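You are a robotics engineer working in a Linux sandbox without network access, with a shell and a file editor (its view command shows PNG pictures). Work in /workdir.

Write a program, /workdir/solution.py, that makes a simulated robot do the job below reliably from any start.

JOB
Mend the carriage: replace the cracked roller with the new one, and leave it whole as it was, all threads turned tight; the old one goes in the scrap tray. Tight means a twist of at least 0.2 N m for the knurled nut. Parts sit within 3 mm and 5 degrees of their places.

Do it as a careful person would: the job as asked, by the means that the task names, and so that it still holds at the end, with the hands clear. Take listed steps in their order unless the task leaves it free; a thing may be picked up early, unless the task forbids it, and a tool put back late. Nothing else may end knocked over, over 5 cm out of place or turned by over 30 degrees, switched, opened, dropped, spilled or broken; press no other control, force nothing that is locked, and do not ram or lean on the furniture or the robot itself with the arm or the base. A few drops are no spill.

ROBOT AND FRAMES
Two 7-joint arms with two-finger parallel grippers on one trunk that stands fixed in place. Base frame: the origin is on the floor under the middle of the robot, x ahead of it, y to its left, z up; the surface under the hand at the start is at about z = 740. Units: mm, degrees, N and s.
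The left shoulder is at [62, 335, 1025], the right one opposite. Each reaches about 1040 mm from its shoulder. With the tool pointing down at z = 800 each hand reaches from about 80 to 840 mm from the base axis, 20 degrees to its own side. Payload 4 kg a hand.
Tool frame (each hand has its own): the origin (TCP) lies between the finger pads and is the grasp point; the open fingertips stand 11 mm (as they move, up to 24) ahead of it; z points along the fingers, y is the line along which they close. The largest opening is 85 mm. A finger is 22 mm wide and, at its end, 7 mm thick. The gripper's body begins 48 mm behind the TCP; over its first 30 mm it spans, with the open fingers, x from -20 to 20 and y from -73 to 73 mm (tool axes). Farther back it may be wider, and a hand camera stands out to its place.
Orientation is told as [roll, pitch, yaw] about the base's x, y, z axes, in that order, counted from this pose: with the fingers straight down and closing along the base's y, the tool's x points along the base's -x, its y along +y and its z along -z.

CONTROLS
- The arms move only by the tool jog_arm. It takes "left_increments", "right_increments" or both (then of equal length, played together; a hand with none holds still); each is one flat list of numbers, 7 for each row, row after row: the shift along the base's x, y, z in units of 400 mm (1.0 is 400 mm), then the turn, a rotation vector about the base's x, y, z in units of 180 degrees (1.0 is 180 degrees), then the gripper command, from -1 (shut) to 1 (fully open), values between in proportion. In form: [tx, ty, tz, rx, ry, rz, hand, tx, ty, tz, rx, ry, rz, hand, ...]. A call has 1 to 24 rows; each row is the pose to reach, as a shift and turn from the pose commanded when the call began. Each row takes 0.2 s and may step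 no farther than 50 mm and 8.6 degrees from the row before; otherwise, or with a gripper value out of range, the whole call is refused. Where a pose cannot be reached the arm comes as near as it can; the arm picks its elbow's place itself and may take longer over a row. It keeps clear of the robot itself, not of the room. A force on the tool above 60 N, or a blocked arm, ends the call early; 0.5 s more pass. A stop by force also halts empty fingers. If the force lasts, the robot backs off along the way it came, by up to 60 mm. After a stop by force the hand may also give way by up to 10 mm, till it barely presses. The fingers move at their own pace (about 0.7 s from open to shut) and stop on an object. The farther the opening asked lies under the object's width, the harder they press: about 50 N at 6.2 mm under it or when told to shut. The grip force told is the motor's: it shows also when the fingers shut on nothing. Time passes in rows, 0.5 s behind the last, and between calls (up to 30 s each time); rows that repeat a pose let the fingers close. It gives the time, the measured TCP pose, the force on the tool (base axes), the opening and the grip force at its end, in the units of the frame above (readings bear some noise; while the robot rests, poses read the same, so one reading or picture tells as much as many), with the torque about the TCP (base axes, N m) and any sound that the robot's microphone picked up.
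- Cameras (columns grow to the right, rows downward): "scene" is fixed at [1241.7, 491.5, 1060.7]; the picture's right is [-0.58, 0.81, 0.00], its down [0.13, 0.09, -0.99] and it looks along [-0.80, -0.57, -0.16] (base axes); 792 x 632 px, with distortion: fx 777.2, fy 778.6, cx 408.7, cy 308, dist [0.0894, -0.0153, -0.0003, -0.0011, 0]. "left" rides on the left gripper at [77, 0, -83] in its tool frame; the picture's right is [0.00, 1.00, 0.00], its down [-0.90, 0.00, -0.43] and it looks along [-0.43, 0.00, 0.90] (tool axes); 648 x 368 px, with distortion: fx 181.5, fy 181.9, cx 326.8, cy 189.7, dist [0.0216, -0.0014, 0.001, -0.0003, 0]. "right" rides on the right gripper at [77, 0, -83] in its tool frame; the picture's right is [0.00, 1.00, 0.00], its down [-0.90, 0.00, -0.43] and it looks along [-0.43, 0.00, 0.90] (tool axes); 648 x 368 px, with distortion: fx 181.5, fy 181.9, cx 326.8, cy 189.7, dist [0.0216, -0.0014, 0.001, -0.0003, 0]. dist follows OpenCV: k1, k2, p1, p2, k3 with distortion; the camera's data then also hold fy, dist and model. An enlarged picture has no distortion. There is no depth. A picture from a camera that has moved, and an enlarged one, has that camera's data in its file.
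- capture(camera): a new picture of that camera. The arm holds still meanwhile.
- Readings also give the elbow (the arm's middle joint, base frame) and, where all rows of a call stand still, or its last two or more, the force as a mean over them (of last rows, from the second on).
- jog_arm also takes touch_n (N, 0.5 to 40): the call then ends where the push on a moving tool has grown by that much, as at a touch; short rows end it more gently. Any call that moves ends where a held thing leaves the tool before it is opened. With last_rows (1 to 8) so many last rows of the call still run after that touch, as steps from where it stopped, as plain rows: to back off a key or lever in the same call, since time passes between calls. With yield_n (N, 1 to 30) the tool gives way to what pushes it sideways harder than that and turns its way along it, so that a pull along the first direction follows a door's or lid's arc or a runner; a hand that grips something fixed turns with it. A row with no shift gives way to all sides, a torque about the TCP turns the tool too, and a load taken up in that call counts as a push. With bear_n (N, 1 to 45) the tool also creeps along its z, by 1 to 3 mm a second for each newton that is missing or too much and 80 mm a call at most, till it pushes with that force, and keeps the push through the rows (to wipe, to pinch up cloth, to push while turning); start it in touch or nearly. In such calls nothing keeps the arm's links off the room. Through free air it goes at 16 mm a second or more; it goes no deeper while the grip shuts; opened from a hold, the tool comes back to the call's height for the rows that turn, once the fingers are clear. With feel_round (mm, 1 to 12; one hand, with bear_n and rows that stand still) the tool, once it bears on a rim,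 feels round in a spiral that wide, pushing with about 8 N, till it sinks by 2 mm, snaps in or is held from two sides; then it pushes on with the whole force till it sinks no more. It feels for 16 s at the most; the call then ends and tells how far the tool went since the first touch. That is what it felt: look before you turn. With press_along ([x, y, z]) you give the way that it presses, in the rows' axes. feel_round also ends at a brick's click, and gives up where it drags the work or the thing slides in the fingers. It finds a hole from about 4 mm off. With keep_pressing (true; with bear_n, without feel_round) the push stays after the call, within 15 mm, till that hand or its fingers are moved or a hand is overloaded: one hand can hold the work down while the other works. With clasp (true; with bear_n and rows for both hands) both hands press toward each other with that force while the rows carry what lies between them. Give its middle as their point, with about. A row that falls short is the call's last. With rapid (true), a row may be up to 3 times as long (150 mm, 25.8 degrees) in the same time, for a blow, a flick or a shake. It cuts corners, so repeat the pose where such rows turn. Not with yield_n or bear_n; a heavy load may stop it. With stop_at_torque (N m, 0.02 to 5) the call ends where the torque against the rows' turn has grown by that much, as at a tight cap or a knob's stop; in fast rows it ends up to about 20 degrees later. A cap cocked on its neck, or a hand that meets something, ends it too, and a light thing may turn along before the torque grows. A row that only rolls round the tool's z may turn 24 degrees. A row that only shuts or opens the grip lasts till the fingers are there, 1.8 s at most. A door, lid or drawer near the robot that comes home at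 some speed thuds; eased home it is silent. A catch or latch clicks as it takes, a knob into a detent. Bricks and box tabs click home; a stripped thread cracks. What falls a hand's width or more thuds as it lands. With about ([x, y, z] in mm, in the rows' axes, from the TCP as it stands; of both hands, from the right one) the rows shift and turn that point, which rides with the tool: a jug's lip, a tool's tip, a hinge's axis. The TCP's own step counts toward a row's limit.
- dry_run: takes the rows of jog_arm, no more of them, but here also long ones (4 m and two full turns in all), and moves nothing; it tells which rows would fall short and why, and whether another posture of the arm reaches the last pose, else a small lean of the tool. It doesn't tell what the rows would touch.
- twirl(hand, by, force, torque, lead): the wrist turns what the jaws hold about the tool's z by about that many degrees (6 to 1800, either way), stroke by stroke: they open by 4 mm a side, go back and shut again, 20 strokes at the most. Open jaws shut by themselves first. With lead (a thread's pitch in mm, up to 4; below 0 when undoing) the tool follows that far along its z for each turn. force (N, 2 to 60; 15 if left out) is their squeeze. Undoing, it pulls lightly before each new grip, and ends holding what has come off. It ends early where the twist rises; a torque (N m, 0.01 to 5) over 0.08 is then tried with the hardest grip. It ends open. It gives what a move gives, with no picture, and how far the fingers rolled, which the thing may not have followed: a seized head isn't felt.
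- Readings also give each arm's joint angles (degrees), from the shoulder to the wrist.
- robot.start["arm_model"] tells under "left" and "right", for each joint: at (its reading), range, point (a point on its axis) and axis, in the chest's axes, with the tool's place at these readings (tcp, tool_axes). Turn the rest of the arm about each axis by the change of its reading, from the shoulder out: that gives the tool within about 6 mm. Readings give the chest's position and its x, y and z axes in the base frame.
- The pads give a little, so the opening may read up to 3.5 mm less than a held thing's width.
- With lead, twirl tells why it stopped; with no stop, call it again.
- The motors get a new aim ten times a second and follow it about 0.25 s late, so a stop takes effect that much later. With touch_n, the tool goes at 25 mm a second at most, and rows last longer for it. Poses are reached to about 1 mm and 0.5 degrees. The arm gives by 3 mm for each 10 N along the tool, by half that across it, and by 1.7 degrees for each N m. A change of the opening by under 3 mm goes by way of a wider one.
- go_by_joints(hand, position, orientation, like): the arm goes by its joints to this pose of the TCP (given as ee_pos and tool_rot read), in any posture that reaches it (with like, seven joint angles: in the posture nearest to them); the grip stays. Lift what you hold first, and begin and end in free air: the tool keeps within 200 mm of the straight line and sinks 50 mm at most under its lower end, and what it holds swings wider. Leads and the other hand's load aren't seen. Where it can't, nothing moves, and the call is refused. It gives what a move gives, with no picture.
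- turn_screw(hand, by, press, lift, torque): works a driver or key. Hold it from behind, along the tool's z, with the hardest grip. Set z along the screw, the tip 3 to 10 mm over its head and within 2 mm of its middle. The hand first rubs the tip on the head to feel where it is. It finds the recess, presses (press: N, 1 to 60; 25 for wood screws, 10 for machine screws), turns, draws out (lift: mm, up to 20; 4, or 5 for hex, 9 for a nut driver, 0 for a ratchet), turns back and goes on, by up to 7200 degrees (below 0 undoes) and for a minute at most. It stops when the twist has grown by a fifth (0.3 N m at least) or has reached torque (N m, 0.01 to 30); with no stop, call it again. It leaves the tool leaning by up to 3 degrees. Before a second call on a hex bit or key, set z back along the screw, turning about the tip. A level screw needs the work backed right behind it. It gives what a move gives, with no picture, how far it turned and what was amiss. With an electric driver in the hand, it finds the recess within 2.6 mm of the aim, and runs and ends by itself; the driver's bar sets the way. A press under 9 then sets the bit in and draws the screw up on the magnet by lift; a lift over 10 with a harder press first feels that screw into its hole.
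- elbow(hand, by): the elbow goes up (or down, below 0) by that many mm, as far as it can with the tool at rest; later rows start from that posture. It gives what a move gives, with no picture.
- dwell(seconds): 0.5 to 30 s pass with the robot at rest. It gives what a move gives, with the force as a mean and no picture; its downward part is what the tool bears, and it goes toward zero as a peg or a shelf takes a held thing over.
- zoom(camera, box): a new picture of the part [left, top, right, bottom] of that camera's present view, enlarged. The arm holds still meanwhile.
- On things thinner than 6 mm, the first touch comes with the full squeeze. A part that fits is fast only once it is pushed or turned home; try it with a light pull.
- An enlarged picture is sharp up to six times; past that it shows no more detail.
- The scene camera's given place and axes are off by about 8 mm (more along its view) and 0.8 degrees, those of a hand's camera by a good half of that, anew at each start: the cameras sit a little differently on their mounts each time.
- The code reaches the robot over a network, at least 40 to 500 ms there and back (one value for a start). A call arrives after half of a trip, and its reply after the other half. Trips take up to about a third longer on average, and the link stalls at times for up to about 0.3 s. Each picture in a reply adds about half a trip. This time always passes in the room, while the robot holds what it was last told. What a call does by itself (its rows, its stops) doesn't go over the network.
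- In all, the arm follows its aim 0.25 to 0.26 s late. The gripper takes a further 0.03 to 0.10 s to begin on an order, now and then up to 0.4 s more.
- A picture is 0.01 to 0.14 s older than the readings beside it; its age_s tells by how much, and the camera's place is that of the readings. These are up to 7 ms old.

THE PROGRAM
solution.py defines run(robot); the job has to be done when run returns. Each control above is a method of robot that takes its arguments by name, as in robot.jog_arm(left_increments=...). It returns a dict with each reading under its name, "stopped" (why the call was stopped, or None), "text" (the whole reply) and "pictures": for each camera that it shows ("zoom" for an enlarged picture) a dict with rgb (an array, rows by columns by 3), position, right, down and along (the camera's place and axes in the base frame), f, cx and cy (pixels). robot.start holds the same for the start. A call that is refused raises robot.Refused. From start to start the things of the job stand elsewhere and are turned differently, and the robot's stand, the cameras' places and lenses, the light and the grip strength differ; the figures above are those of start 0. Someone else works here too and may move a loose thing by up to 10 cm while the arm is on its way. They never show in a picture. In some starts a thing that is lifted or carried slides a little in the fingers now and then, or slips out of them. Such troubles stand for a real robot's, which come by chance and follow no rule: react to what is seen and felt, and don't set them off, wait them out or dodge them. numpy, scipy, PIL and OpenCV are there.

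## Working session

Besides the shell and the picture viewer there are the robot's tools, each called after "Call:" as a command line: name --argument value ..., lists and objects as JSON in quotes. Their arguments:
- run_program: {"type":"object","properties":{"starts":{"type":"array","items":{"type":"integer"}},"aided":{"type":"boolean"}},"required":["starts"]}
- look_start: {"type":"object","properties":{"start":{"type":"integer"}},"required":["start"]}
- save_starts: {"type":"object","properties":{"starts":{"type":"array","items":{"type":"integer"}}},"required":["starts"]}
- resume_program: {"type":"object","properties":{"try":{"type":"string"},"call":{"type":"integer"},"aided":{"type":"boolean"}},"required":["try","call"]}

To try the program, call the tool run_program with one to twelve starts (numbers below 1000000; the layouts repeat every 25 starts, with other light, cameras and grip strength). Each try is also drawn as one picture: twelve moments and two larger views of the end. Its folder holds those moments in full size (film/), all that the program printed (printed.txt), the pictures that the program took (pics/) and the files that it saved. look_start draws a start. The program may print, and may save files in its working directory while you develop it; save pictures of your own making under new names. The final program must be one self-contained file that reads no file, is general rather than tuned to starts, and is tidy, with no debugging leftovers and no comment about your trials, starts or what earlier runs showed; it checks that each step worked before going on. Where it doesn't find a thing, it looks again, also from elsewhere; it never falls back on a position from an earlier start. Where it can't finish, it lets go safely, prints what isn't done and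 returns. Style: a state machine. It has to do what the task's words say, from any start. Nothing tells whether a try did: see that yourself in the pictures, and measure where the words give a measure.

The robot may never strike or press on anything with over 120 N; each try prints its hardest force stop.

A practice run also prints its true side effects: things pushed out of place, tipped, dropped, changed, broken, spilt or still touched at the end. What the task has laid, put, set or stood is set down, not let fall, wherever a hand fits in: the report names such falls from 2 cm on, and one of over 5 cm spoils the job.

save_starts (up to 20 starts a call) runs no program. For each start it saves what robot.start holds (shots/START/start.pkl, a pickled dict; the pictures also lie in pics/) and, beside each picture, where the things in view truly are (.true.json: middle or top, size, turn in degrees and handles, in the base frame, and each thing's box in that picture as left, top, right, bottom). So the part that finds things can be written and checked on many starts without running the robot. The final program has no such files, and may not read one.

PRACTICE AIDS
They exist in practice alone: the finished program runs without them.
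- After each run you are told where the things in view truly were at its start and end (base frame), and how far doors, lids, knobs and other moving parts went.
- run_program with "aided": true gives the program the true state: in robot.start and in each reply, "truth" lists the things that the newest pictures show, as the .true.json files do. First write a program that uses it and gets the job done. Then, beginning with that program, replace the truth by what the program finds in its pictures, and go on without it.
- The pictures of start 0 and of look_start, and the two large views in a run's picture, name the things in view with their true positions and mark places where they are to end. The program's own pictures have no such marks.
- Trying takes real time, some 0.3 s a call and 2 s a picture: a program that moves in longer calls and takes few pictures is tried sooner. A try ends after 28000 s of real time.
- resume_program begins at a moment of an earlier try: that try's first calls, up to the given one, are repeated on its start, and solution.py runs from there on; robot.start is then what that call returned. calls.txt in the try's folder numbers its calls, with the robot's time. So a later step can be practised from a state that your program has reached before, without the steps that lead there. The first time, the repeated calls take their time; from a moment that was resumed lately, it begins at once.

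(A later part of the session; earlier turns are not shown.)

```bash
                raise Setback(f"the {part.kind.name} is not in view")
        return State.CHOOSE

    def look_round(self):
        """Take whole views from high up; after repeated setbacks, from more places."""
        z = self.table.z + SURVEY_HEIGHT
        self.hand.move(self.hand.leaned_into_reach(at_height(self.hand.aim, z)))
        self.views = []
        for x, y, yaw in SURVEY_STATIONS[0] + SURVEY_STATIONS[1] * (self.setbacks > 1):
            self.hand.move(self.hand.leaned_into_reach(make_pose((x, y, z), tool_axes(yaw))), rest=1)
            self.views.append(self.look_past_load())

    def look_past_load(self, points=None, margin=12.0):
        view = self.hand.look(points, margin)
        if self.held is not None:
            view.hide(transform(view.tool @ self.held, self.part.kind.body), 4)
        return view

    def blocks(self, without=None):
        """Everything whose place is known, as convex blocks."""
        return [transform(self.carriage, block) for block in frame_blocks()] + [
            part.body for part in self.parts
            if part is not without and part.place not in (Place.HAND, Place.UNKNOWN)]

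    def map_table(self):
        """From the survey views: where the table is bare, and where the loose things are."""
        seeds = transform(self.carriage, along_loop(oblong(290, 180, 70, 0), 6)[0])
        self.table.bare = np.any([self.table.seen_bare(view, seeds) for view in self.views], axis=0)
        for part in self.parts:
            if part.place is Place.TABLE and self.table.bare[self.table.footprint(part.body)].mean() > 0.1:
                part.place = Place.UNKNOWN
        for part in self.parts:
            if part.place is Place.UNKNOWN:
                self.find_on_table(part)
        self.table.explain(self.blocks())

    def find_on_table(self, part):
        kind = part.kind
        known = np.any([self.table.footprint(block) for block in self.blocks(self.tray)], axis=0)
        for guess in likely_poses(self.views, kind, self.table.taken_places(known)):
            body = transform(guess, kind.body)
            stations = [view for view in self.views if view.shows(body).mean() > 0.8]
            stations.sort(key=lambda view: apart(view.pose, guess))
            for station in stations[:2]:
                self.hand.move(station.tool, rest=2)
                view = self.look_past_load(body, margin=25)
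                if self.recognise(part, view, guess, (8, 8, 0), Place.TABLE):
                    return

    def recognise(self, part, view, guess, shifts, place, least_match=0.65):
        """Fit the upright part near the guess and, if it is there, note that."""
        kind = part.kind
        pose, match = fit_pose(view, kind, guess, (*shifts, 0, 0, min(kind.symmetry / 2, 13)))
        if match < least_match or view.colour_share(kind, pose) < 0.5:
            return False
        part.pose, part.place = pose, place
        return True

    def confirm(self, part, place):
        """Make sure by a close look that a loose part lies where it is thought to."""
        if not self.recognise(part, self.look_past_load(part.body), part.pose, (9, 9, 0), place):
            part.place = Place.UNKNOWN
            raise Setback(f"the {part.kind.name} is not where it was")

    def find_on_post(self, part):
        """Look whether the part is on its stud or pin, and how high."""
        travel = self.post_top(part) - part.seat[2, 3]
        guess = shifted(part.seat, UP * (travel / 2 - 2))
        ends = [transform(shifted(part.seat, UP * rise), part.kind.body) for rise in (0, travel)]
        view = self.hand.look(np.vstack(ends), margin=5)
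        return self.recognise(part, view, guess, (0.6, 0.6, travel / 2), Place.POST, 0.45)

    def post_top(self, part):
        return self.table.z + (STUD_TOP if part.kind.seat_z >= COVER.seat_z else PIN_TOP)

    def search(self):
        part = self.part
        if part.place is Place.UNKNOWN and part.pose is not None and apart(part.pose, part.seat) < 20:
            self.travel(at_height(self.grip_on(part.kind, part.seat, -180), self.table.z + TRAVEL_HEIGHT))
            if self.find_on_post(part):
                return State.CHOOSE
        self.look_round()
        return State.INVENTORY

    # Planning moves

    def choose(self):
        while self.plan and self.part.place is self.goal:
            self.plan.pop(0)
            self.setbacks = 0
        if not self.plan:
            return State.INSPECT
        if any(part.place is Place.UNKNOWN for part in self.parts):
            return State.SEARCH
        self.table.raise_heights(self.blocks(without=self.part))
        if self.part.place is not Place.HAND:
            return State.GRASP
        return {Place.TABLE: State.PARK, Place.TRAY: State.SCRAP, Place.SEAT: State.OFFER}[self.goal]

    @staticmethod
    def grip_on(kind, pose, yaw, tilt=0.0):
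        """The tool's pose for a grip; tilted fingers take the part with their lower corner."""
        axes = tool_axes(yaw, tilt)
        corner = np.clip(tilt / 25, -1, 1)
        rise = kind.tip_z + (11 - 8 * abs(corner)) * np.sin(np.radians(abs(tilt))) / 2
        return make_pose(pose[:3, 3] + UP * rise - axes @ (-8 * corner, 0, tip_ahead(kind.width)), axes)

    def best_pose(self, poses, opening):
        """Of these tool poses, one that is clear of things, in easy reach and upright."""
        points = hand_points(opening)
        rated = []
        for pose in poses:
            slack = min(self.hand.slack(pose), self.hand.slack(shifted(pose, UP * HOVER)))
            if slack < 0 or not STROKE_YAWS[0] <= tool_yaw(pose) <= STROKE_YAWS[1] + 5:
                continue
            room = self.table.clearance(transform(pose, points))
            if room > 0:
                rated.append((180 - lean(pose) + 0.01 * abs(tool_yaw(pose) - tool_yaw(self.hand.aim))
                              - 0.4 * min(slack, 25) + 60 / min(room, 15), pose))
        rated.sort(key=lambda entry: entry[0])
        return next((pose for _, pose in rated[:12]
                     if self.hand.can_reach(shifted(pose, UP * HOVER), pose)), None)

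    def best_grip(self, part, opening):
        kind = part.kind
        yaws = bearing(part.pose[:3, 0]) + np.arange(0, 360, 180 if kind.is_long else 10)
        tilts = (0,) if kind is NUT and part.place is not Place.TABLE else (
            0, 4, -4, 10, -10, 18, -18, 26, 34, 42, 50, 58)
        grip = self.best_pose([self.grip_on(kind, part.pose, yaw, tilt)
                               for yaw in yaws for tilt in tilts], opening)
        if grip is None:
            raise Setback(f"the hand cannot get at the {kind.name}")
        return grip

    def best_delivery(self, target, spins=None):
        """The tool's pose that brings the held part to the target, or None."""
        kind = self.part.kind
        if spins is None:
            spins = (0,) if kind.is_long else range(0, 360, 10)
        poses = [target @ make_pose(0, turn(UP, spin)) @ np.linalg.inv(self.held) for spin in spins]
        return self.best_pose(poses, kind.width + 12)

    def travel(self, goal, opening=None):
        """Go up, across at a height that clears everything, and down to the goal."""
        hand = self.hand
        points = hand_points(max(hand.opening, opening or 0))
        for height in np.linspace(TRAVEL_HEIGHT, SURVEY_HEIGHT, 4):
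            z = self.table.z + height
            start, end = (hand.leaned_into_reach(at_height(pose, max(z, pose[2, 3])))
                          for pose in (hand.aim, goal))
            if all(self.table.clearance(transform(row, points)) > 4
                   for row in poses_between(start, end, 30)):
                break
        hand.move(start, end, goal, rest=2, opening=opening)

    def rise(self):
        """Draw the hand straight up from whatever it is at."""
        z = max(self.hand.aim[2, 3], min(self.hand.aim[2, 3] + HOVER, self.table.z + TRAVEL_HEIGHT))
        self.hand.move(at_height(self.hand.aim, z), step=12, rest=2)

    # Taking parts

    def grasp(self):
        hand, part, kind = self.hand, self.part, self.part.kind
        opening = kind.width + (16 if part.place is Place.TABLE else 12)
        grip = self.best_grip(part, opening)
        self.travel(shifted(grip, UP * HOVER), opening)
        if part.place is Place.TABLE:
            before = part.pose
            self.confirm(part, Place.TABLE)
            if kind.is_long:
                grip = part.pose @ np.linalg.inv(before) @ grip
            else:
                grip = shifted(grip, part.pose[:3, 3] - before[:3, 3])
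        hand.settle(shifted(grip, UP * (kind.height + 4)), within=0.8)
        if hand.move(grip, step=4, touch_n=6) and hand.pose[2, 3] > grip[2, 3] + 2.5:
            if part.place is Place.TABLE:
                part.place = Place.UNKNOWN
            raise Setback(f"the fingers met something on their way to the {kind.name}")
        if kind is NUT and part.place is not Place.TABLE:
            return State.SCREW if self.goal is Place.SEAT else State.UNSCREW
        stays_on_post = part.place is Place.POST and self.goal is Place.SEAT
        self.take_hold()
        return State.PUSH_HOME if stays_on_post else State.LIFT

    def close_on_part(self, squeeze):
        kind = self.part.kind
        self.hand.set_fingers(kind.width - squeeze)
        if not self.hand.holds(kind.width):
            self.hand.move(self.hand.aim, rest=2)
        if not self.hand.holds(kind.width):
            self.part.place = Place.UNKNOWN
            self.hand.set_fingers(self.hand.opening + 14)
            raise Setback(f"the fingers did not close on the {kind.name}")

    def take_hold(self):
        """Grip firmly. The pads centre the part and square it up."""
        part, kind = self.part, self.part.kind
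        self.close_on_part(squeeze=7)
        held = np.linalg.inv(self.hand.pose) @ part.pose
        up = held[:3, 2] * [1, 0, 1]
        along = held[:3, 0] * [1, not kind.is_long, 1]
        axes = Rotation.align_vectors([up, along], [UP, (1, 0, 0)], [np.inf, 1])[0].as_matrix()
        self.held = make_pose(transform(held, kind.middle) * [1, 0, 1] - axes @ kind.middle, axes)
        part.place = Place.HAND

    def let_go(self, place):
        self.check_grip()
        self.part.pose, self.part.place, self.held = self.hand.pose @ self.held, place, None
        self.hand.set_fingers(self.part.kind.width + 12)

    def check_grip(self):
        if not self.hand.holds(self.part.kind.width):
            raise Setback(f"the {self.part.kind.name} has left the fingers")

    def regrip_nut(self, yaw):
        """Open, swing the wrist to this yaw and take the nut again, on the stud's axis."""
        hand = self.hand
        hand.set_fingers(NUT.width + 9)
        hand.roll(yaw - tool_yaw(hand.aim))
        hand.move(self.grip_on(NUT, self.part.pose, yaw))
        self.close_on_part(squeeze=5)

    def unscrew(self):
        hand, nut = self.hand, self.part
        first, last = STROKE_YAWS
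        advance = THREAD_PITCH * (last - first) / 360
        for _ in range(14):
            self.regrip_nut(first)
            hand.roll(last - first, advance)
            nut.pose, nut.place = shifted(nut.pose, UP * advance), Place.POST
            if nut.pose[2, 3] < nut.seat[2, 3] + 6:
                continue
            self.take_hold()
            if not hand.move(shifted(hand.aim, UP * 7), step=2, touch_n=7):
                return State.LIFT
            self.held, nut.place = None, Place.POST
        hand.set_fingers(NUT.width + 12)
        nut.place = Place.UNKNOWN
        raise Setback("the nut does not come off")

    def lift(self):
        hand, part = self.hand, self.part
        start = hand.aim
        on_post = apart(part.pose, part.seat) < 5
        rise = self.post_top(part) + 5 - (start @ self.held)[2, 3] if on_post else 15
        if hand.move(shifted(start, UP * rise), step=5, touch_n=25):
            hand.move(start, step=4, touch_n=10)
            self.let_go(Place.UNKNOWN)
            raise Setback(f"the {part.kind.name} sticks")
        self.check_grip()
        return State.CHOOSE

    # Setting parts down

    def free_spots(self):
        """Poses on the table with room for the held part and the fingers, best first."""
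        table, kind = self.table, self.part.kind
        room = table.room(0)
        if kind.is_long:
            ends = [table.points + self.carriage[:3, 0] * x for x in (-28, 0, 28)]
            room = np.min([sample(room, table.cells(end)) for end in ends], axis=0)
        spare = room - np.ptp(kind.body[:, 1]) / 2 - 20
        stretch = np.linalg.norm((table.points - self.hand.shoulder)[..., :2], axis=2)
        usable = (spare > 0) & (stretch > 330) & (stretch < self.hand.length - 55)
        merit = np.minimum(spare, 25) - 0.1 * np.linalg.norm(table.points - self.part.seat[:3, 3], axis=2)
        while usable.any():
            spot = table.points[usable][merit[usable].argmax()]
            usable &= np.linalg.norm(table.points - spot, axis=2) > 40
            yield make_pose(spot, self.carriage[:3, :3])

    def park(self):
        for spot in self.free_spots():
            tool = self.best_delivery(spot)
            if tool is not None:
                self.set_down(tool, Place.TABLE)
                return State.CHOOSE
        raise Setback(f"there is no room to put the {self.part.kind.name} down")

    def set_down(self, tool, place):
        """Lower the held part till it stands, let go and look at it."""
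        hand, part = self.hand, self.part
        target = tool @ self.held
        self.travel(shifted(tool, UP * 36))
        self.measure_slide()
        touched = hand.move(shifted(tool, -UP * 6), step=3, touch_n=4)
        self.check_grip()
        if not touched or hand.pose[2, 3] > tool[2, 3] + 9:
            self.rise()
            self.look_round()
            self.map_table()
            raise Setback(f"the {part.kind.name} found no footing")
        self.let_go(place)
        part.pose = target
        self.rise()
        self.confirm(part, place)

    def scrap(self):
        tray = self.tray
        for _ in range(2):
            target = shifted(tray.pose, UP * TRAY_FLOOR)
            across = -bearing(np.linalg.inv(self.held)[:3, 1])
            tool = self.best_delivery(target, spins=(across, across + 180))
            if tool is None:
                raise Setback("the hand cannot get into the scrap tray")
            if apart(self.hand.aim, tool) > 20:
                self.travel(at_height(tool, self.table.z + TRAVEL_HEIGHT + 30))
                self.confirm(tray, Place.TABLE)
        self.set_down(tool, Place.TRAY)
        return State.CHOOSE

    # Building parts in

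    def measure_slide(self):
        """Look at the held part, since it may have slid along the fingers."""
        kind = self.part.kind
        self.check_grip()
        view = self.hand.look(transform(self.hand.pose @ self.held, kind.body), margin=8)
        spin = 0 if kind.is_long else kind.symmetry / 2
        pose, match = fit_pose(view, kind, view.tool @ self.held, (0, 0.8, 10, 0, 0, spin),
                               view.tool[:3, :3])
        if match > 0.5:
            self.held = shifted(self.held, UP * ((np.linalg.inv(view.tool) @ pose)[2, 3] - self.held[2, 3]))

    def offer(self):
        """Bring the held part exactly over its stud or pin."""
        part = self.part
        tool = self.best_delivery(part.seat)
        if tool is None and part.kind.is_long:
            tool = self.best_delivery(part.seat, spins=(180,))
        if tool is None or 180 - lean(tool) > (2 if part.kind is NUT else 12):
            self.setbacks += 1
            return State.PARK if self.setbacks <= MOST_SETBACKS else State.GIVE_UP
        over = shifted(tool, UP * (self.post_top(part) - part.seat[2, 3]))
        self.travel(shifted(over, UP * 16))
        self.measure_slide()
        self.hand.settle(shifted(over, UP * (self.post_top(part) + 4 - (over @ self.held)[2, 3])))
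        return State.PUSH_HOME

    def push_home(self):
        """Slide the held part down its post; where it catches, ease it sideways."""
        hand, part, kind = self.hand, self.part, self.part.kind
        stands_off = 10 if kind is NUT else 1.5
        force = 14 if kind is CAP else 7
        for _ in range(5):
            gap = (hand.aim @ self.held)[2, 3] - part.seat[2, 3]
            hand.move(shifted(hand.aim, -UP * (gap + 6)), step=3, touch_n=force)
            self.check_grip()
            foot = (hand.pose @ self.held)[2, 3]
            if foot < part.seat[2, 3] + stands_off:
                self.let_go(Place.POST)
                part.pose = at_height(part.seat, foot)
                return State.SCREW if kind is NUT else State.CHECK_SEAT
            hand.feel(on_rim=foot > self.post_top(part) - 3)
        raise Setback(f"the {kind.name} does not go on")

    def screw(self):
        hand, nut = self.hand, self.part
        last, first = STROKE_YAWS
        for _ in range(12):
            self.regrip_nut(first)
            advance = min(THREAD_PITCH * (first - last) / 360, nut.pose[2, 3] - nut.seat[2, 3])
            snug = hand.roll(last - first, -advance - 0.5, stop_at_torque=0.15)
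            if not snug:
                nut.pose = shifted(nut.pose, -UP * advance)
                continue
            hand.set_fingers(NUT.width + 9)
            hand.move(self.grip_on(NUT, nut.pose, np.clip(tool_yaw(hand.aim), -160, -40)))
            if hand.tighten():
                return State.CHECK_SEAT
        hand.set_fingers(NUT.width + 12)
        nut.place = Place.UNKNOWN
        raise Setback("the nut does not get tight")

    def check_seat(self):
        part = self.part
        self.rise()
        if not self.find_on_post(part):
            part.place = Place.UNKNOWN
            raise Setback(f"the {part.kind.name} does not show in its place")
        if part.pose[2, 3] > part.seat[2, 3] + 2.2:
            raise Setback(f"the {part.kind.name} sits too high")
        part.pose, part.place = part.seat, Place.SEAT
        return State.CHOOSE

    # Ending, and getting over setbacks

    def withdraw(self):
        self.rise()
        self.hand.move(self.hand.leaned_into_reach(at_height(self.hand.aim, self.table.z + SURVEY_HEIGHT)))

    def inspect(self):
        self.withdraw()
        print("The carriage is mended; the cracked roller is in the scrap tray.")
        return State.END

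    def recover(self):
        if not self.parts:
            return State.SURVEY
        self.hand.move(self.hand.aim, rest=2)
        if self.held is not None and not self.hand.holds(self.part.kind.width):
            self.part.pose, self.part.place = self.hand.pose @ self.held, Place.UNKNOWN
            self.held = None
            self.hand.set_fingers(self.part.kind.width + 12)
        self.rise()
        return State.CHOOSE

    def give_up(self):
        if not self.parts:
            print("Not done: the carriage was not made out, and nothing was touched.")
        for part, goal in self.plan:
            print(f"Not done: the {part.kind.name} is {part.place.value}, to be put {goal.value}.")
        if self.held is not None:
            self.recover()
        if self.held is not None:
            self.park()
        self.withdraw()
        return State.END


def run(robot):
    Repair(robot).run()
E
python3 - <<'E'
p='src/30_table.py';s=open(p).read()
s=s.replace('''    def taken_places(self):
        """Places on the table where something may lie."""
        depth = self.depth(~self.bare)[::2, ::2]
''','''    def taken_places(self, known):
        """Places on the table where something other than the known things may lie."""
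        depth = (self.depth(~self.bare) * ~known)[::2, ::2]
''');open(p,'w').write(s)
p='src/40_hand.py';s=open(p).read()
s=s.replace('''    def tighten(self):''','''    def feel(self, on_rim):
        """Press lightly downward, feeling round for a hole or giving way sideways."""
        way = {"feel_round": 4} if on_rim else {"yield_n": 2}
        self.reply = self.robot.jog_arm(**self.increments(self.steps_to([self.aim] * 6)),
                                        bear_n=8, press_along=[0, 0, -1], **way)
        self.aim = self.pose

    def tighten(self):''');open(p,'w').write(s)
p='src/20_vision.py';s=open(p).read()
s=s.replace('''    def __init__(self, picture, correction=np.eye(4)):
        self.stated = camera_pose(picture)
''','''    def __init__(self, picture, mount, correction):
        self.stated = camera_pose(picture)
        self.tool = self.stated @ np.linalg.inv(mount)
''');open(p,'w').write(s)
p='src/40_hand.py';s=open(p).read()
s=s.replace("View(self.lens)","View(self.lens, self.mount, self.correction)").replace('''["zoom"], self.correction)
        view.tool = view.stated @ np.linalg.inv(self.mount)
''','''["zoom"], self.mount, self.correction)
''');open(p,'w').write(s)
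p='src/50_job.py';s=open(p).read()
s=s.replace('''        tray = self.tray
        for _ in range(2):''','''        tray = self.tray
        self.table.raise_heights(self.blocks(without=tray))
        for _ in range(2):''');open(p,'w').write(s)
E
cat > dev/logger.py <<'E'


# ---- development logger
import builtins as _b, pickle as _pk, traceback as _tb
_LOG = open('log.txt', 'w'); _REC = []; _JOB = []; _TRUTH = [[]]; _NP = [0]
np.set_printoptions(suppress=True, linewidth=200, precision=1)
_NAME = {'cover': 'carriage cover', 'new roller': 'roller'}
def _log(*a): _b.print(*a, file=_LOG, flush=True)
def print(*a):
    _log('PRINT', *a); _b.print(*[str(x)[:110] for x in a])
def _near(kind, p):
    c = [t for t in _TRUTH[0] if t['name'] == _NAME.get(kind.name, kind.name)]
    return min(c, key=lambda t: np.linalg.norm(t.get('centre', t.get('top')) - p)) if c else None
class _Proxy:
    def __init__(s, r): s.r = r; s.start = r.start; s.Refused = r.Refused; s.keep('start', {}, r.start)
    def keep(s, name, k, r):
        q = dict(r); q['pictures'] = {c: {a: b for a, b in p.items() if a != 'rgb'} for c, p in r.get('pictures', {}).items()}
        _REC.append((name, k, q)); _TRUTH[0] = r.get('truth', _TRUTH[0])
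    def __getattr__(s, name):
        def call(**k):
            r = getattr(s.r, name)(**k); s.keep(name, k, r); n = len(_REC) - 1
            o = {a: b for a, b in k.items() if 'increments' not in a}
            if 'right_ee_pos' in r:
                x = [l[:130] for l in r['text'].split('\n') if not l.startswith(('left', 'right_', 'chest', 'clock', 'right joints'))]
                h = ''; j = _JOB[0] if _JOB else None
                if j and j.held is not None and j.plan:
                    T = make_pose(r['right_ee_pos'], Rotation.from_euler('xyz', r['right_tool_rot'], degrees=True).as_matrix() @ tool_axes(0))
                    m = transform(T @ j.held, j.part.kind.middle); t = _near(j.part.kind, m)
                    if t: h = f"HELD {(t['centre'] - m) @ T[:3, :3]} tilt {t['tilt']}"
                _log(f'  #{n}', name[:5], o or '', 't', r['clock'], np.array(r['right_ee_pos']), np.array(r['right_tool_rot']), 'F', np.array(r['right_wrist_force']), 'w', r['right_gripper_width'], r['right_grasp_force'], h, x or '')
            elif name == 'zoom': _log(f'  #{n} zoom', _NP[0], o); _NP[0] += 1
            else: _log(f'  #{n}', name, r['text'][:200])
            return r
        return call
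_fit = fit_pose
def fit_pose(view, kind, guess, span, *a, **k):
    p, q = _fit(view, kind, guess, span, *a, **k); m = transform(p, kind.middle); t = _near(kind, m)
    _log('    FIT', kind.name, m, 'yaw %.1f lean %.1f' % (bearing(p[:3, 0]), lean(p)), 'moved', m - transform(guess, kind.middle), 'q %.2f col %.2f' % (q, view.colour_share(kind, p)),
         *(('err', m - t.get('centre', t.get('top')), t['yaw'], t.get('tilt')) if t else ()))
    return p, q
def _wrap(name):
    f = getattr(Repair, name)
    def g(self):
        _log('STATE', name, *((self.part.kind.name, self.part.place.name, self.goal.name) if self.plan else ())); return f(self)
    setattr(Repair, name, g)
for _s in State:
    if _s is not State.END: _wrap(_s.name.lower())
def run(robot):
    try:
        _JOB.append(Repair(_Proxy(robot))); _JOB[0].run()
    except Exception:
        _log(_tb.format_exc()); _b.print(_tb.format_exc()[-600:])
    finally:
        _pk.dump(_REC, open('rec.pkl', 'wb'))
E
cat > dev/build.sh <<'E'
cd /workdir; cat src/[0-9]*.py > solution.py; [ "$1" = final ] || cat dev/logger.py >> solution.py; python3 -m py_compile solution.py; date
E
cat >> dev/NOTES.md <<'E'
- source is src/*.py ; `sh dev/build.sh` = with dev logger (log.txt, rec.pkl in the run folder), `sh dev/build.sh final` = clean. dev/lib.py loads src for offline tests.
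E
sh dev/build.sh
```

```text
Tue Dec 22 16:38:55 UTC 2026
```

Call:
run_program --starts '[9,8,4]' --aided true

```text
start 9: the program ran to its end; ended at 1037 s after 518 calls; force stops 0; side effects: none; picture: runs/007_start9/film.png
truly, at the start (base frame, mm): roller middle [906.0, 62.0, 747.0], turned 30.0 degrees; brass collar middle [718.0, -80.0, 789.0], turned -180.0 degrees; roller middle [622.0, -80.0, 775.0], turned -180.0 degrees; brass collar middle [622.0, -80.0, 789.0], turned -180.0 degrees; roller middle [718.0, -134.0, 775.0], turned -180.0 degrees; brass collar middle [718.0, -134.0, 789.0], turned -180.0 degrees; roller middle [622.0, -134.0, 775.0], turned -180.0 degrees; brass collar middle [622.0, -134.0, 789.0], turned -180.0 degrees; carriage cover middle [670.0, -107.0, 804.0], turned -180.0 degrees; belt clamp middle [670.0, -107.0, 817.0], turned -180.0 degrees; knurled nut middle [697.0, -107.0, 830.0], turned -180.0 degrees; thread cap middle [697.0, -107.0, 852.0], turned -180.0 degrees; knurled nut middle [643.0, -107.0, 830.0], turned -180.0 degrees; thread cap middle [643.0, -107.0, 852.0], turned -180.0 degrees; cracked roller middle [718.0, -80.0, 775.0], turned -180.0 degrees; scrap tray top [421.0, -155.0, 744.0], turned 172.0 degrees
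truly, at the end (base frame, mm): roller middle [718.0, -80.0, 775.0], turned 49.0 degrees; brass collar middle [718.0, -80.0, 789.0], turned -150.0 degrees; roller middle [622.0, -80.0, 775.0], turned -180.0 degrees; brass collar middle [622.0, -80.0, 789.0], turned -180.0 degrees; roller middle [718.0, -134.0, 775.0], turned -180.0 degrees; brass collar middle [718.0, -134.0, 789.0], turned -180.0 degrees; roller middle [622.0, -134.0, 775.0], turned -180.0 degrees; carriage cover middle [671.0, -107.0, 804.0], turned 180.0 degrees; belt clamp middle [670.0, -106.0, 817.0], turned 180.0 degrees; knurled nut middle [697.0, -107.0, 830.0], turned 38.0 degrees; thread cap middle [697.0, -107.0, 852.0], turned 38.0 degrees; knurled nut middle [643.0, -107.0, 830.0], turned -24.0 degrees; thread cap middle [643.0, -106.0, 853.0], turned 173.0 degrees; cracked roller middle [422.0, -155.0, 751.0], turned -150.0 degrees; scrap tray top [421.0, -155.0, 744.0], turned 172.0 degrees; scrap tray middle [421.0, -155.0, 755.0], turned 172.0 degrees
solution.py:499: RuntimeWarning: overflow encountered in multiply
  return cv2.distanceTransform(mask.astype(np.uint8), cv2.DIST_L2, 5) * self.CELL
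check_seat: the thread cap sits too high
push_home: the thread cap does not go on
check_seat: the thread cap sits too high
The carriage is mended; the cracked roller is in the scrap tray.

start 8: the program ran to its end; ended at 1027 s after 454 calls; force stops 0; side effects: none; picture: runs/007_start8/film.png
truly, at the start (base frame, mm): roller middle [656.0, -126.0, 747.0], turned 43.0 degrees; brass collar middle [668.0, -30.0, 789.0], turned 180.0 degrees; roller middle [572.0, -30.0, 775.0], turned -180.0 degrees; brass collar middle [572.0, -30.0, 789.0], turned 180.0 degrees; roller middle [668.0, -84.0, 775.0], turned -180.0 degrees; brass collar middle [668.0, -84.0, 789.0], turned 180.0 degrees; roller middle [572.0, -84.0, 775.0], turned -180.0 degrees; brass collar middle [572.0, -84.0, 789.0], turned 180.0 degrees; carriage cover middle [620.0, -57.0, 804.0], turned -180.0 degrees; belt clamp middle [620.0, -57.0, 817.0], turned -180.0 degrees; knurled nut middle [647.0, -57.0, 830.0], turned -180.0 degrees; thread cap middle [647.0, -57.0, 852.0], turned -180.0 degrees; knurled nut middle [593.0, -57.0, 830.0], turned 180.0 degrees; thread cap middle [593.0, -57.0, 852.0], turned -180.0 degrees; cracked roller middle [668.0, -30.0, 775.0], turned -180.0 degrees; scrap tray top [277.0, -108.0, 744.0], turned -178.0 degrees
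truly, at the end (base frame, mm): roller middle [668.0, -30.0, 775.0], turned 173.0 degrees; brass collar middle [668.0, -30.0, 789.0], turned 179.0 degrees; roller middle [572.0, -30.0, 775.0], turned -180.0 degrees; brass collar middle [572.0, -30.0, 789.0], turned 180.0 degrees; roller middle [668.0, -84.0, 775.0], turned -180.0 degrees; brass collar middle [668.0, -84.0, 789.0], turned 180.0 degrees; roller middle [572.0, -84.0, 775.0], turned -180.0 degrees; brass collar middle [572.0, -84.0, 789.0], turned 180.0 degrees; carriage cover middle [620.0, -57.0, 804.0], turned 179.0 degrees; belt clamp middle [621.0, -57.0, 817.0], turned 179.0 degrees; knurled nut middle [647.0, -57.0, 830.0], turned 17.0 degrees; thread cap middle [647.0, -57.0, 853.0], turned -141.0 degrees; knurled nut middle [593.0, -57.0, 830.0], turned 39.0 degrees; thread cap middle [593.0, -57.0, 852.0], turned 179.0 degrees; cracked roller middle [277.0, -108.0, 751.0], turned -140.0 degrees; scrap tray top [277.0, -107.0, 744.0], turned -178.0 degrees
solution.py:499: RuntimeWarning: overflow encountered in multiply
  return cv2.distanceTransform(mask.astype(np.uint8), cv2.DIST_L2, 5) * self.CELL
The carriage is mended; the cracked roller is in the scrap tray.

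start 4: the program ran to its end; ended at 869 s after 416 calls; force stops 0; side effects: none; picture: runs/007_start4/film.png
truly, at the start (base frame, mm): roller middle [697.0, -228.0, 747.0], turned -79.0 degrees; brass collar middle [668.0, -80.0, 789.0], turned -180.0 degrees; roller middle [572.0, -80.0, 775.0], turned -180.0 degrees; brass collar middle [572.0, -80.0, 789.0], turned -180.0 degrees; roller middle [668.0, -134.0, 775.0], turned -180.0 degrees; brass collar middle [668.0, -134.0, 789.0], turned -180.0 degrees; roller middle [572.0, -134.0, 775.0], turned -180.0 degrees; brass collar middle [572.0, -134.0, 789.0], turned -180.0 degrees; carriage cover middle [620.0, -107.0, 804.0], turned -180.0 degrees; belt clamp middle [620.0, -107.0, 817.0], turned -180.0 degrees; knurled nut middle [647.0, -107.0, 830.0], turned -180.0 degrees; thread cap middle [647.0, -107.0, 852.0], turned -180.0 degrees; knurled nut middle [593.0, -107.0, 830.0], turned -180.0 degrees; thread cap middle [593.0, -107.0, 852.0], turned -180.0 degrees; cracked roller middle [668.0, -80.0, 775.0], turned -180.0 degrees; scrap tray top [447.0, -190.0, 744.0], turned -154.0 degrees
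truly, at the end (base frame, mm): roller middle [668.0, -80.0, 775.0], turned -120.0 degrees; brass collar middle [668.0, -80.0, 789.0], turned 129.0 degrees; roller middle [572.0, -80.0, 775.0], turned -180.0 degrees; brass collar middle [572.0, -80.0, 789.0], turned -180.0 degrees; roller middle [668.0, -134.0, 775.0], turned -180.0 degrees; brass collar middle [668.0, -134.0, 789.0], turned -180.0 degrees; roller middle [572.0, -134.0, 775.0], turned -180.0 degrees; brass collar middle [572.0, -134.0, 789.0], turned -180.0 degrees; carriage cover middle [423.0, -37.0, 748.0], turned 179.0 degrees; belt clamp middle [623.0, 43.0, 745.0], turned 180.0 degrees; knurled nut middle [542.0, -8.0, 748.0], turned 49.0 degrees; thread cap middle [630.0, -199.0, 748.0], turned 31.0 degrees; knurled nut middle [565.0, -208.0, 748.0], turned 9.0 degrees; thread cap middle [607.0, -16.0, 748.0], turned 180.0 degrees; cracked roller middle [447.0, -193.0, 751.0], turned -146.0 degrees; scrap tray top [447.0, -190.0, 744.0], turned -154.0 degrees
solution.py:499: RuntimeWarning: overflow encountered in multiply
  return cv2.distanceTransform(mask.astype(np.uint8), cv2.DIST_L2, 5) * self.CELL
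push_home: the cover does not go on
push_home: the cover does not go on
push_home: the cover does not go on
push_home: the cover does not go on
push_home: the cover does not go on
push_home: the cover does not go on
push_home: the cover does not go on
Not done: the cover is in the hand, to be put in the carriage.
Not done: the belt clamp is on the table, to be put in the carriage.
Not done: the knurled nut is on the table, to be put in the carriage.
Not done: the knurled nut is on the table, to be put in the carriage.
Not done: the thread cap is on the table, to be put in the carriage.
Not done: the thread cap is on the table, to be put in the carriage.
```

```bash
cd /workdir && ls && ls runs && wc -l src/* dev/logger.py && cat src/10_parts.py src/40_hand.py
```

```text
__pycache__
dev
pics
runs
shots
solution.py
src
start0
002_start0
003_start0
004_start0
005_start0
005_start1
005_start2
005_start4
005_start8
005_start9
006_start0
007_start4
007_start8
007_start9
  205 src/10_parts.py
  249 src/20_vision.py
   89 src/30_table.py
  163 src/40_hand.py
  567 src/50_job.py
   54 dev/logger.py
 1327 total
"""Mend the carriage: take it apart, swap the cracked roller and rebuild it.

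The right hand does the work and its camera does the looking. Lengths are in
mm, angles in degrees. A pose is a 4 x 4 matrix; a part's own frame has its
origin in the middle of its underside, z up and x along its length.
"""
from dataclasses import dataclass
from enum import Enum, auto
from itertools import combinations, product

import cv2
import numpy as np
from scipy.optimize import least_squares
from scipy.spatial.transform import Rotation

TABLE_Z = 740.0
STUD_X = 27.0                  # studs and pins, from the carriage's middle
PIN_X, PIN_Y = 48.0, 27.0
STUD_TOP, PIN_TOP = 113.0, 63.0    # over the table
THREAD_PITCH = 1.25
NUT_TORQUE = 0.4               # N m, twice what counts as tight
UP = np.array([0.0, 0.0, 1.0])


class Setback(Exception):
    """A step did not work; it may be tried again."""


# ---------------------------------------------------------------- geometry

def turn(axis, degrees):
    """The rotation matrix about a unit axis."""
    return Rotation.from_rotvec(np.multiply(axis, degrees), degrees=True).as_matrix()


def rotation_vector(matrix):
    return Rotation.from_matrix(matrix).as_rotvec(degrees=True)


def make_pose(position, axes=np.eye(3)):
    pose = np.eye(4)
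    pose[:3, :3], pose[:3, 3] = axes, position
    return pose


def shifted(pose, shift):
    return make_pose(pose[:3, 3] + shift, pose[:3, :3])


def at_height(pose, z):
    return shifted(pose, UP * (z - pose[2, 3]))


def transform(pose, points):
    return np.asarray(points, float) @ pose[:3, :3].T + pose[:3, 3]


def bearing(vector):
    return np.degrees(np.arctan2(vector[1], vector[0]))


def wrapped(angle, period=360.0):
    return (angle + period / 2) % period - period / 2


def lean(pose):
    """The angle between a part's axis and the vertical."""
    return np.degrees(np.arccos(np.clip(pose[2, 2], -1, 1)))


def apart(pose, other):
    """The level distance between two poses."""
    return np.linalg.norm(pose[:2, 3] - other[:2, 3])


def circle(radius, z, x=0.0, y=0.0, flutes=0):
    angle = np.linspace(0, 2 * np.pi, 112, endpoint=False)
    radius = radius - 0.7 * np.abs(np.sin(flutes * angle / 2))
    return np.column_stack([x + radius * np.cos(angle), y + radius * np.sin(angle),
                            np.full(len(angle), float(z))])


def oblong(length, width, corner, z):
    points = circle(corner, z) @ turn(UP, 1)
    return points + np.sign(points) * [length / 2 - corner, width / 2 - corner, 0]


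def along_loop(loop, spacing):
    """Evenly spaced points on a closed line, and its direction at each."""
    steps = np.roll(loop, -1, axis=0) - loop
    lengths = np.linalg.norm(steps, axis=1) + 1e-9
    ends = np.cumsum(lengths)
    at = np.arange(spacing / 2, ends[-1], spacing)
    index = np.searchsorted(ends, at)
    directions = steps[index] / lengths[index, None]
    return loop[index] + directions * (at - (ends - lengths)[index])[:, None], directions


# ------------------------------------------------------------------- parts

def is_red(r, g, b):
    return (r > 1.6 * g + 5) & (g - b < 0.3 * (r - b))


def is_yellow(r, g, b):
    return (r > 1.6 * b + 10) & (g - b > 0.5 * (r - b)) & (g < 1.05 * r)


def is_brown(r, g, b):
    return (r > 1.25 * b + 5) & (np.abs(g - b - 0.4 * (r - b)) < 0.22 * (r - b)) & (b > 0.3 * r)


def is_blue(r, g, b):
    return (b > 1.5 * r + 5) & (b > 1.15 * g)


def is_grey(r, g, b):
    return np.minimum(np.minimum(r, g), b) > 0.7 * np.maximum(np.maximum(r, g), b)


@dataclass(frozen=True, eq=False)
class Kind:
    """What a sort of part looks like and how it is held."""
    name: str
    colour: object      # test on the red, green and blue of pixels
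    body: np.ndarray    # points whose convex hull gives the silhouette
    rims: tuple         # sharp edges that show from above
    width: float        # between the fingers
    tip_z: float        # fingertips over the underside, when held
    seat_z: float       # underside over the table, when built in
    symmetry: float     # the turn after which it looks the same; 0 if round

    @property
    def height(self):
        return self.body[:, 2].max()

    @property
    def radius(self):
        return np.linalg.norm(self.body[:, :2], axis=1).max()

    @property
    def middle(self):
        return UP * self.height / 2

    @property
    def is_long(self):
        return self.symmetry == 180


def ring_kind(name, colour, radius, seat_z):
    return Kind(name, colour, np.vstack([circle(radius, 0.4), circle(radius, 14)]),
                (circle(radius - 0.15, 13.9), circle(5.2, 14), circle(4.4, 13.2)),
                width=2 * radius, tip_z=2.5, seat_z=seat_z, symmetry=0)


CORNERS = [(PIN_X * i, PIN_Y * j) for i, j in product((-1, 1), repeat=2)]
CAP = Kind("thread cap", is_red,
           np.vstack([circle(7.2, 0), circle(8, 0.8),
                      *(circle(4 + 4 * np.cos(a), 12 + 4 * np.sin(a))
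                        for a in np.linspace(0, np.pi / 2, 6))]),
           (), width=16, tip_z=2.5, seat_z=104, symmetry=0)
NUT = Kind("knurled nut", is_yellow, np.vstack([circle(9, 0), circle(12.6, 4), circle(12.6, 16)]),
           (circle(13, 16, flutes=14), circle(4.9, 16)),
           width=26, tip_z=3, seat_z=82, symmetry=360 / 14)
CLAMP = Kind("belt clamp", is_blue, np.vstack([oblong(92, 22, 4, 0.4), oblong(92, 22, 4, 10)]),
             (oblong(92, 22, 4, 9.7),
              *(circle(r, z, x) for x in (-STUD_X, STUD_X) for r, z in ((5.6, 10), (4.8, 9.2)))),
             width=22, tip_z=2, seat_z=72, symmetry=180)
COVER = Kind("cover", is_grey,
             np.vstack([oblong(120, 70, 8, 0), oblong(120, 70, 8, 4), oblong(76, 26, 5, 16)]),
             (oblong(120, 70, 8, 4), oblong(76, 26, 5, 15.7),
              *(circle(4.8, 16, x) for x in (-STUD_X, STUD_X)),
              *(circle(4.8, 4, x, y) for x, y in CORNERS)),
             width=26, tip_z=6.5, seat_z=56, symmetry=180)
COLLAR = ring_kind("brass collar", is_yellow, 10, seat_z=42)
NEW_ROLLER = ring_kind("new roller", is_grey, 17, seat_z=28)
OLD_ROLLER = ring_kind("cracked roller", is_brown, 17, seat_z=28)
TRAY = Kind("scrap tray", is_yellow, np.vstack([oblong(110, 85, 10, 0), oblong(110, 85, 10, 28)]),
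            (oblong(110, 85, 10, 28), oblong(104, 79, 7, 28)),
            width=85, tip_z=0, seat_z=0, symmetry=180)
TRAY_FLOOR = 4.0


def tip_ahead(opening):
    """How far the fingertips stand ahead of the TCP; they swing on an arc."""
    return -32.6 + 57 * np.sqrt(1 - ((opening - 10) / 115) ** 2)


def hand_blocks(opening):
    """The gripper as convex blocks: the corners of each, in the tool's frame."""
    tip, half = tip_ahead(opening), opening / 2

    def block(x, outline):
        return np.array([(i, y, z) for i in x for y, z in outline], float)

    finger = block((-11, 11), [(half, tip), (half + 7, tip), (half + 14, tip - 8),
                               (half + 17, tip - 38), (half, tip - 38)])
    link = np.vstack([block((-19, 19), [(half + 1, tip - 38), (half + 16, tip - 38), (10, -60)]),
                      block((-15, 15), [(half + 30, tip - 48), (half / 2 + 52, -60),
                                        (half / 2 + 52, -78)])])
    palm = np.vstack([block((-20, 20), [(-25, -48), (25, -48), (-38, -78), (38, -78)]),
                      block((-25, 25), [(-42, -85), (42, -85)])])
    return [finger, finger * [1, -1, 1], link, link * [1, -1, 1], palm]


# -------------------------------------------------------------------- hand

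def tool_axes(yaw, tilt=0.0):
    """Fingers down, turned by yaw; a tilt points them toward the camera's side."""
    return turn(UP, yaw) @ turn((0, 1, 0), tilt) @ np.diag([-1.0, 1.0, -1.0])


def tool_yaw(pose):
    """The tool's yaw, counted within the wrist's range."""
    return wrapped(bearing(pose[:3, 1]) + 60) - 150


def poses_between(start, goal, step):
    """A straight way in rows, turning the wrist the way that its range allows."""
    swing = tool_yaw(goal) - tool_yaw(start)
    rest = rotation_vector(turn(UP, -swing) @ goal[:3, :3] @ start[:3, :3].T)
    shift = goal[:3, 3] - start[:3, 3]
    rows = max(np.linalg.norm(shift) / step, (abs(swing) + np.linalg.norm(rest)) / 8, 1)
    shares = np.linspace(0, 1, int(np.ceil(rows)) + 1)[1:]
    if np.linalg.norm(shift) * shares[0] > 8:
        shares = np.r_[shares[:-1], 1 - shares[0] * np.array([0.4, 0.1, 0])]
    return [make_pose(start[:3, 3] + share * shift,
                      turn(UP, share * swing) @ turn(rest, share) @ start[:3, :3])
            for share in shares]


class Hand:
    """One arm with its gripper and camera, driven by absolute poses."""

    def __init__(self, robot, side):
        self.robot, self.side, self.reply = robot, side, robot.start
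        self.aim = self.pose
        self.asked_opening = min(self.opening, 85.0)
        self.lens = robot.start["pictures"][side]
        self.mount = np.linalg.inv(self.pose) @ camera_pose(self.lens)
        self.correction = np.eye(4)
        model = robot.start["arm_model"][side]
        shoulder, elbow, wrist = np.array(model["point"])[1::2]
        self.shoulder = shoulder + robot.start["chest position"]
        self.length = np.linalg.norm(elbow - shoulder) + np.linalg.norm(wrist - elbow)
        self.wrist = -UP * np.linalg.norm(wrist - model["tcp"])

    def reading(self, name):
        return np.array(self.reply[f"{self.side}_{name}"])

    @property
    def pose(self):
        axes = Rotation.from_euler("xyz", self.reading("tool_rot"), degrees=True).as_matrix()
        return make_pose(self.reading("ee_pos"), axes @ tool_axes(0))

    @property
    def opening(self):
        return float(self.reading("gripper_width"))

    def holds(self, width):
        return abs(self.opening - width) < 3.5 and self.reading("grasp_force") > 5

    def slack(self, pose):
        """How much farther the arm could stretch at this pose."""
        return self.length - np.linalg.norm(transform(pose, self.wrist) - self.shoulder)

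    def leaned_into_reach(self, pose):
        """The pose, with the wrist leaned toward the shoulder as far as reach needs."""
        axis = np.cross(pose[:3, 3] - self.shoulder, UP)
        for angle in range(0, 60, 2):
            leaned = make_pose(pose[:3, 3], turn(axis / np.linalg.norm(axis), angle) @ pose[:3, :3])
            if self.slack(leaned) > 12:
                break
        return leaned

    def steps_to(self, poses):
        return [(pose[:3, 3] - self.aim[:3, 3], rotation_vector(pose[:3, :3] @ self.aim[:3, :3].T))
                for pose in poses]

    def increments(self, steps):
        grip = np.clip(self.asked_opening / 42.5 - 1, -1, 1)
        rows = [[*shift / 400, *rotation / 180, grip] for shift, rotation in steps]
        return {f"{self.side}_increments": np.ravel(rows).tolist()}

    def can_reach(self, *poses):
        way = [row for start, goal in zip((self.aim, *poses), poses)
               for row in poses_between(start, goal, 40)[::-6][::-1]]
        return "fall short" not in self.robot.dry_run(**self.increments(self.steps_to(way)))["text"]

    def jog(self, steps, **guard):
        """Run one call. True if its touch or torque guard ended it."""
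        self.reply = self.robot.jog_arm(**self.increments(steps), **guard)
        shift, rotation = steps[-1]
        stopped = self.reply["stopped"] or ""
        if "on the row's line" in stopped:
            done = (self.pose[:3, 3] - self.aim[:3, 3]) @ shift / max(shift @ shift, 1e-9)
            shift, rotation = done * shift, done * rotation
        self.aim = make_pose(self.aim[:3, 3] + shift, turn(rotation, 1) @ self.aim[:3, :3])
        short = "out of reach" in self.reply["text"]
        missed_by = np.linalg.norm(self.aim[:3, 3] - self.pose[:3, 3])
        if short or (stopped and "on the row's line" not in stopped):
            self.aim = self.pose
        if stopped and "asked" not in stopped:
            raise Setback(stopped)
        if short and not stopped and missed_by > 5:
            raise Setback("a pose was out of reach")
        return bool(stopped)

    def move(self, *goals, step=40.0, rest=0, opening=None, **guard):
        """Go straight from goal to goal, then rest some rows. True if a guard ended it."""
        if opening is not None:
            self.asked_opening = opening
        rows = [row for start, goal in zip((self.aim, *goals), goals)
                for row in poses_between(start, goal, step)] + [goals[-1]] * rest
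        calls = np.array_split(rows, -(-len(rows) // 22))
        return any(self.jog(self.steps_to(call), **guard) for call in calls)

    def settle(self, goal, within=0.6):
        """Come to rest in free air, exactly over the goal."""
        self.move(goal, step=6, rest=2)
        for _ in range(4):
            if apart(self.pose, goal) < within:
                break
            error, twist = self.steps_to([self.pose])[0]
            self.aim = make_pose(self.aim[:3, 3] + 0.3 * error, turn(twist, 0.3) @ self.aim[:3, :3])
            self.move(goal, rest=1)

    def roll(self, angle, rise=0.0, **guard):
        """Turn about the tool's axis, anticlockwise seen from above, while rising."""
        back = -self.aim[:3, 2]
        shares = np.linspace(0, 1, int(abs(angle) // 20) + 2)[1:]
        return self.jog([(back * rise * share, back * angle * share) for share in shares], **guard)

    def set_fingers(self, opening):
        self.move(self.aim, opening=opening)

    def feel(self, on_rim):
        """Press lightly downward, feeling round for a hole or giving way sideways."""
        way = {"feel_round": 4} if on_rim else {"yield_n": 2}
        self.reply = self.robot.jog_arm(**self.increments(self.steps_to([self.aim] * 6)),
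                                        bear_n=8, press_along=[0, 0, -1], **way)
        self.aim = self.pose

    def tighten(self):
        """Turn the nut between the fingers up to its torque. True if that was reached."""
        self.reply = self.robot.twirl(hand=self.side, by=120, force=30,
                                      torque=NUT_TORQUE, lead=THREAD_PITCH)
        self.aim, self.asked_opening = self.pose, self.opening
        return "rose to the torque" in (self.reply["stopped"] or "")

    def look(self, points=None, margin=12.0):
        """A view enlarged on these points, or the whole view."""
        size = np.array(self.lens["rgb"].shape[1::-1])
        low, high = np.zeros(2), size
        if points is not None:
            finder = View(self.lens, self.mount, self.correction)
            finder.pose = self.pose @ self.mount @ self.correction
            pixels = finder.project(points)
            border = margin * finder.scale(np.mean(points, axis=0))
            low = np.clip(pixels.min(0) - border, 0, size - 40)
            high = np.clip(pixels.max(0) + border, low + 40, size)
        reply = self.robot.zoom(camera=self.side, box=[int(edge) for edge in (*low, *high)])
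        view = View(reply["pictures"]["zoom"], self.mount, self.correction)
        for block in hand_blocks(self.opening):
            view.hide(transform(view.tool, block), 1 + 0.6 * view.scale(view.tool[:3, 3]))
        return view
```

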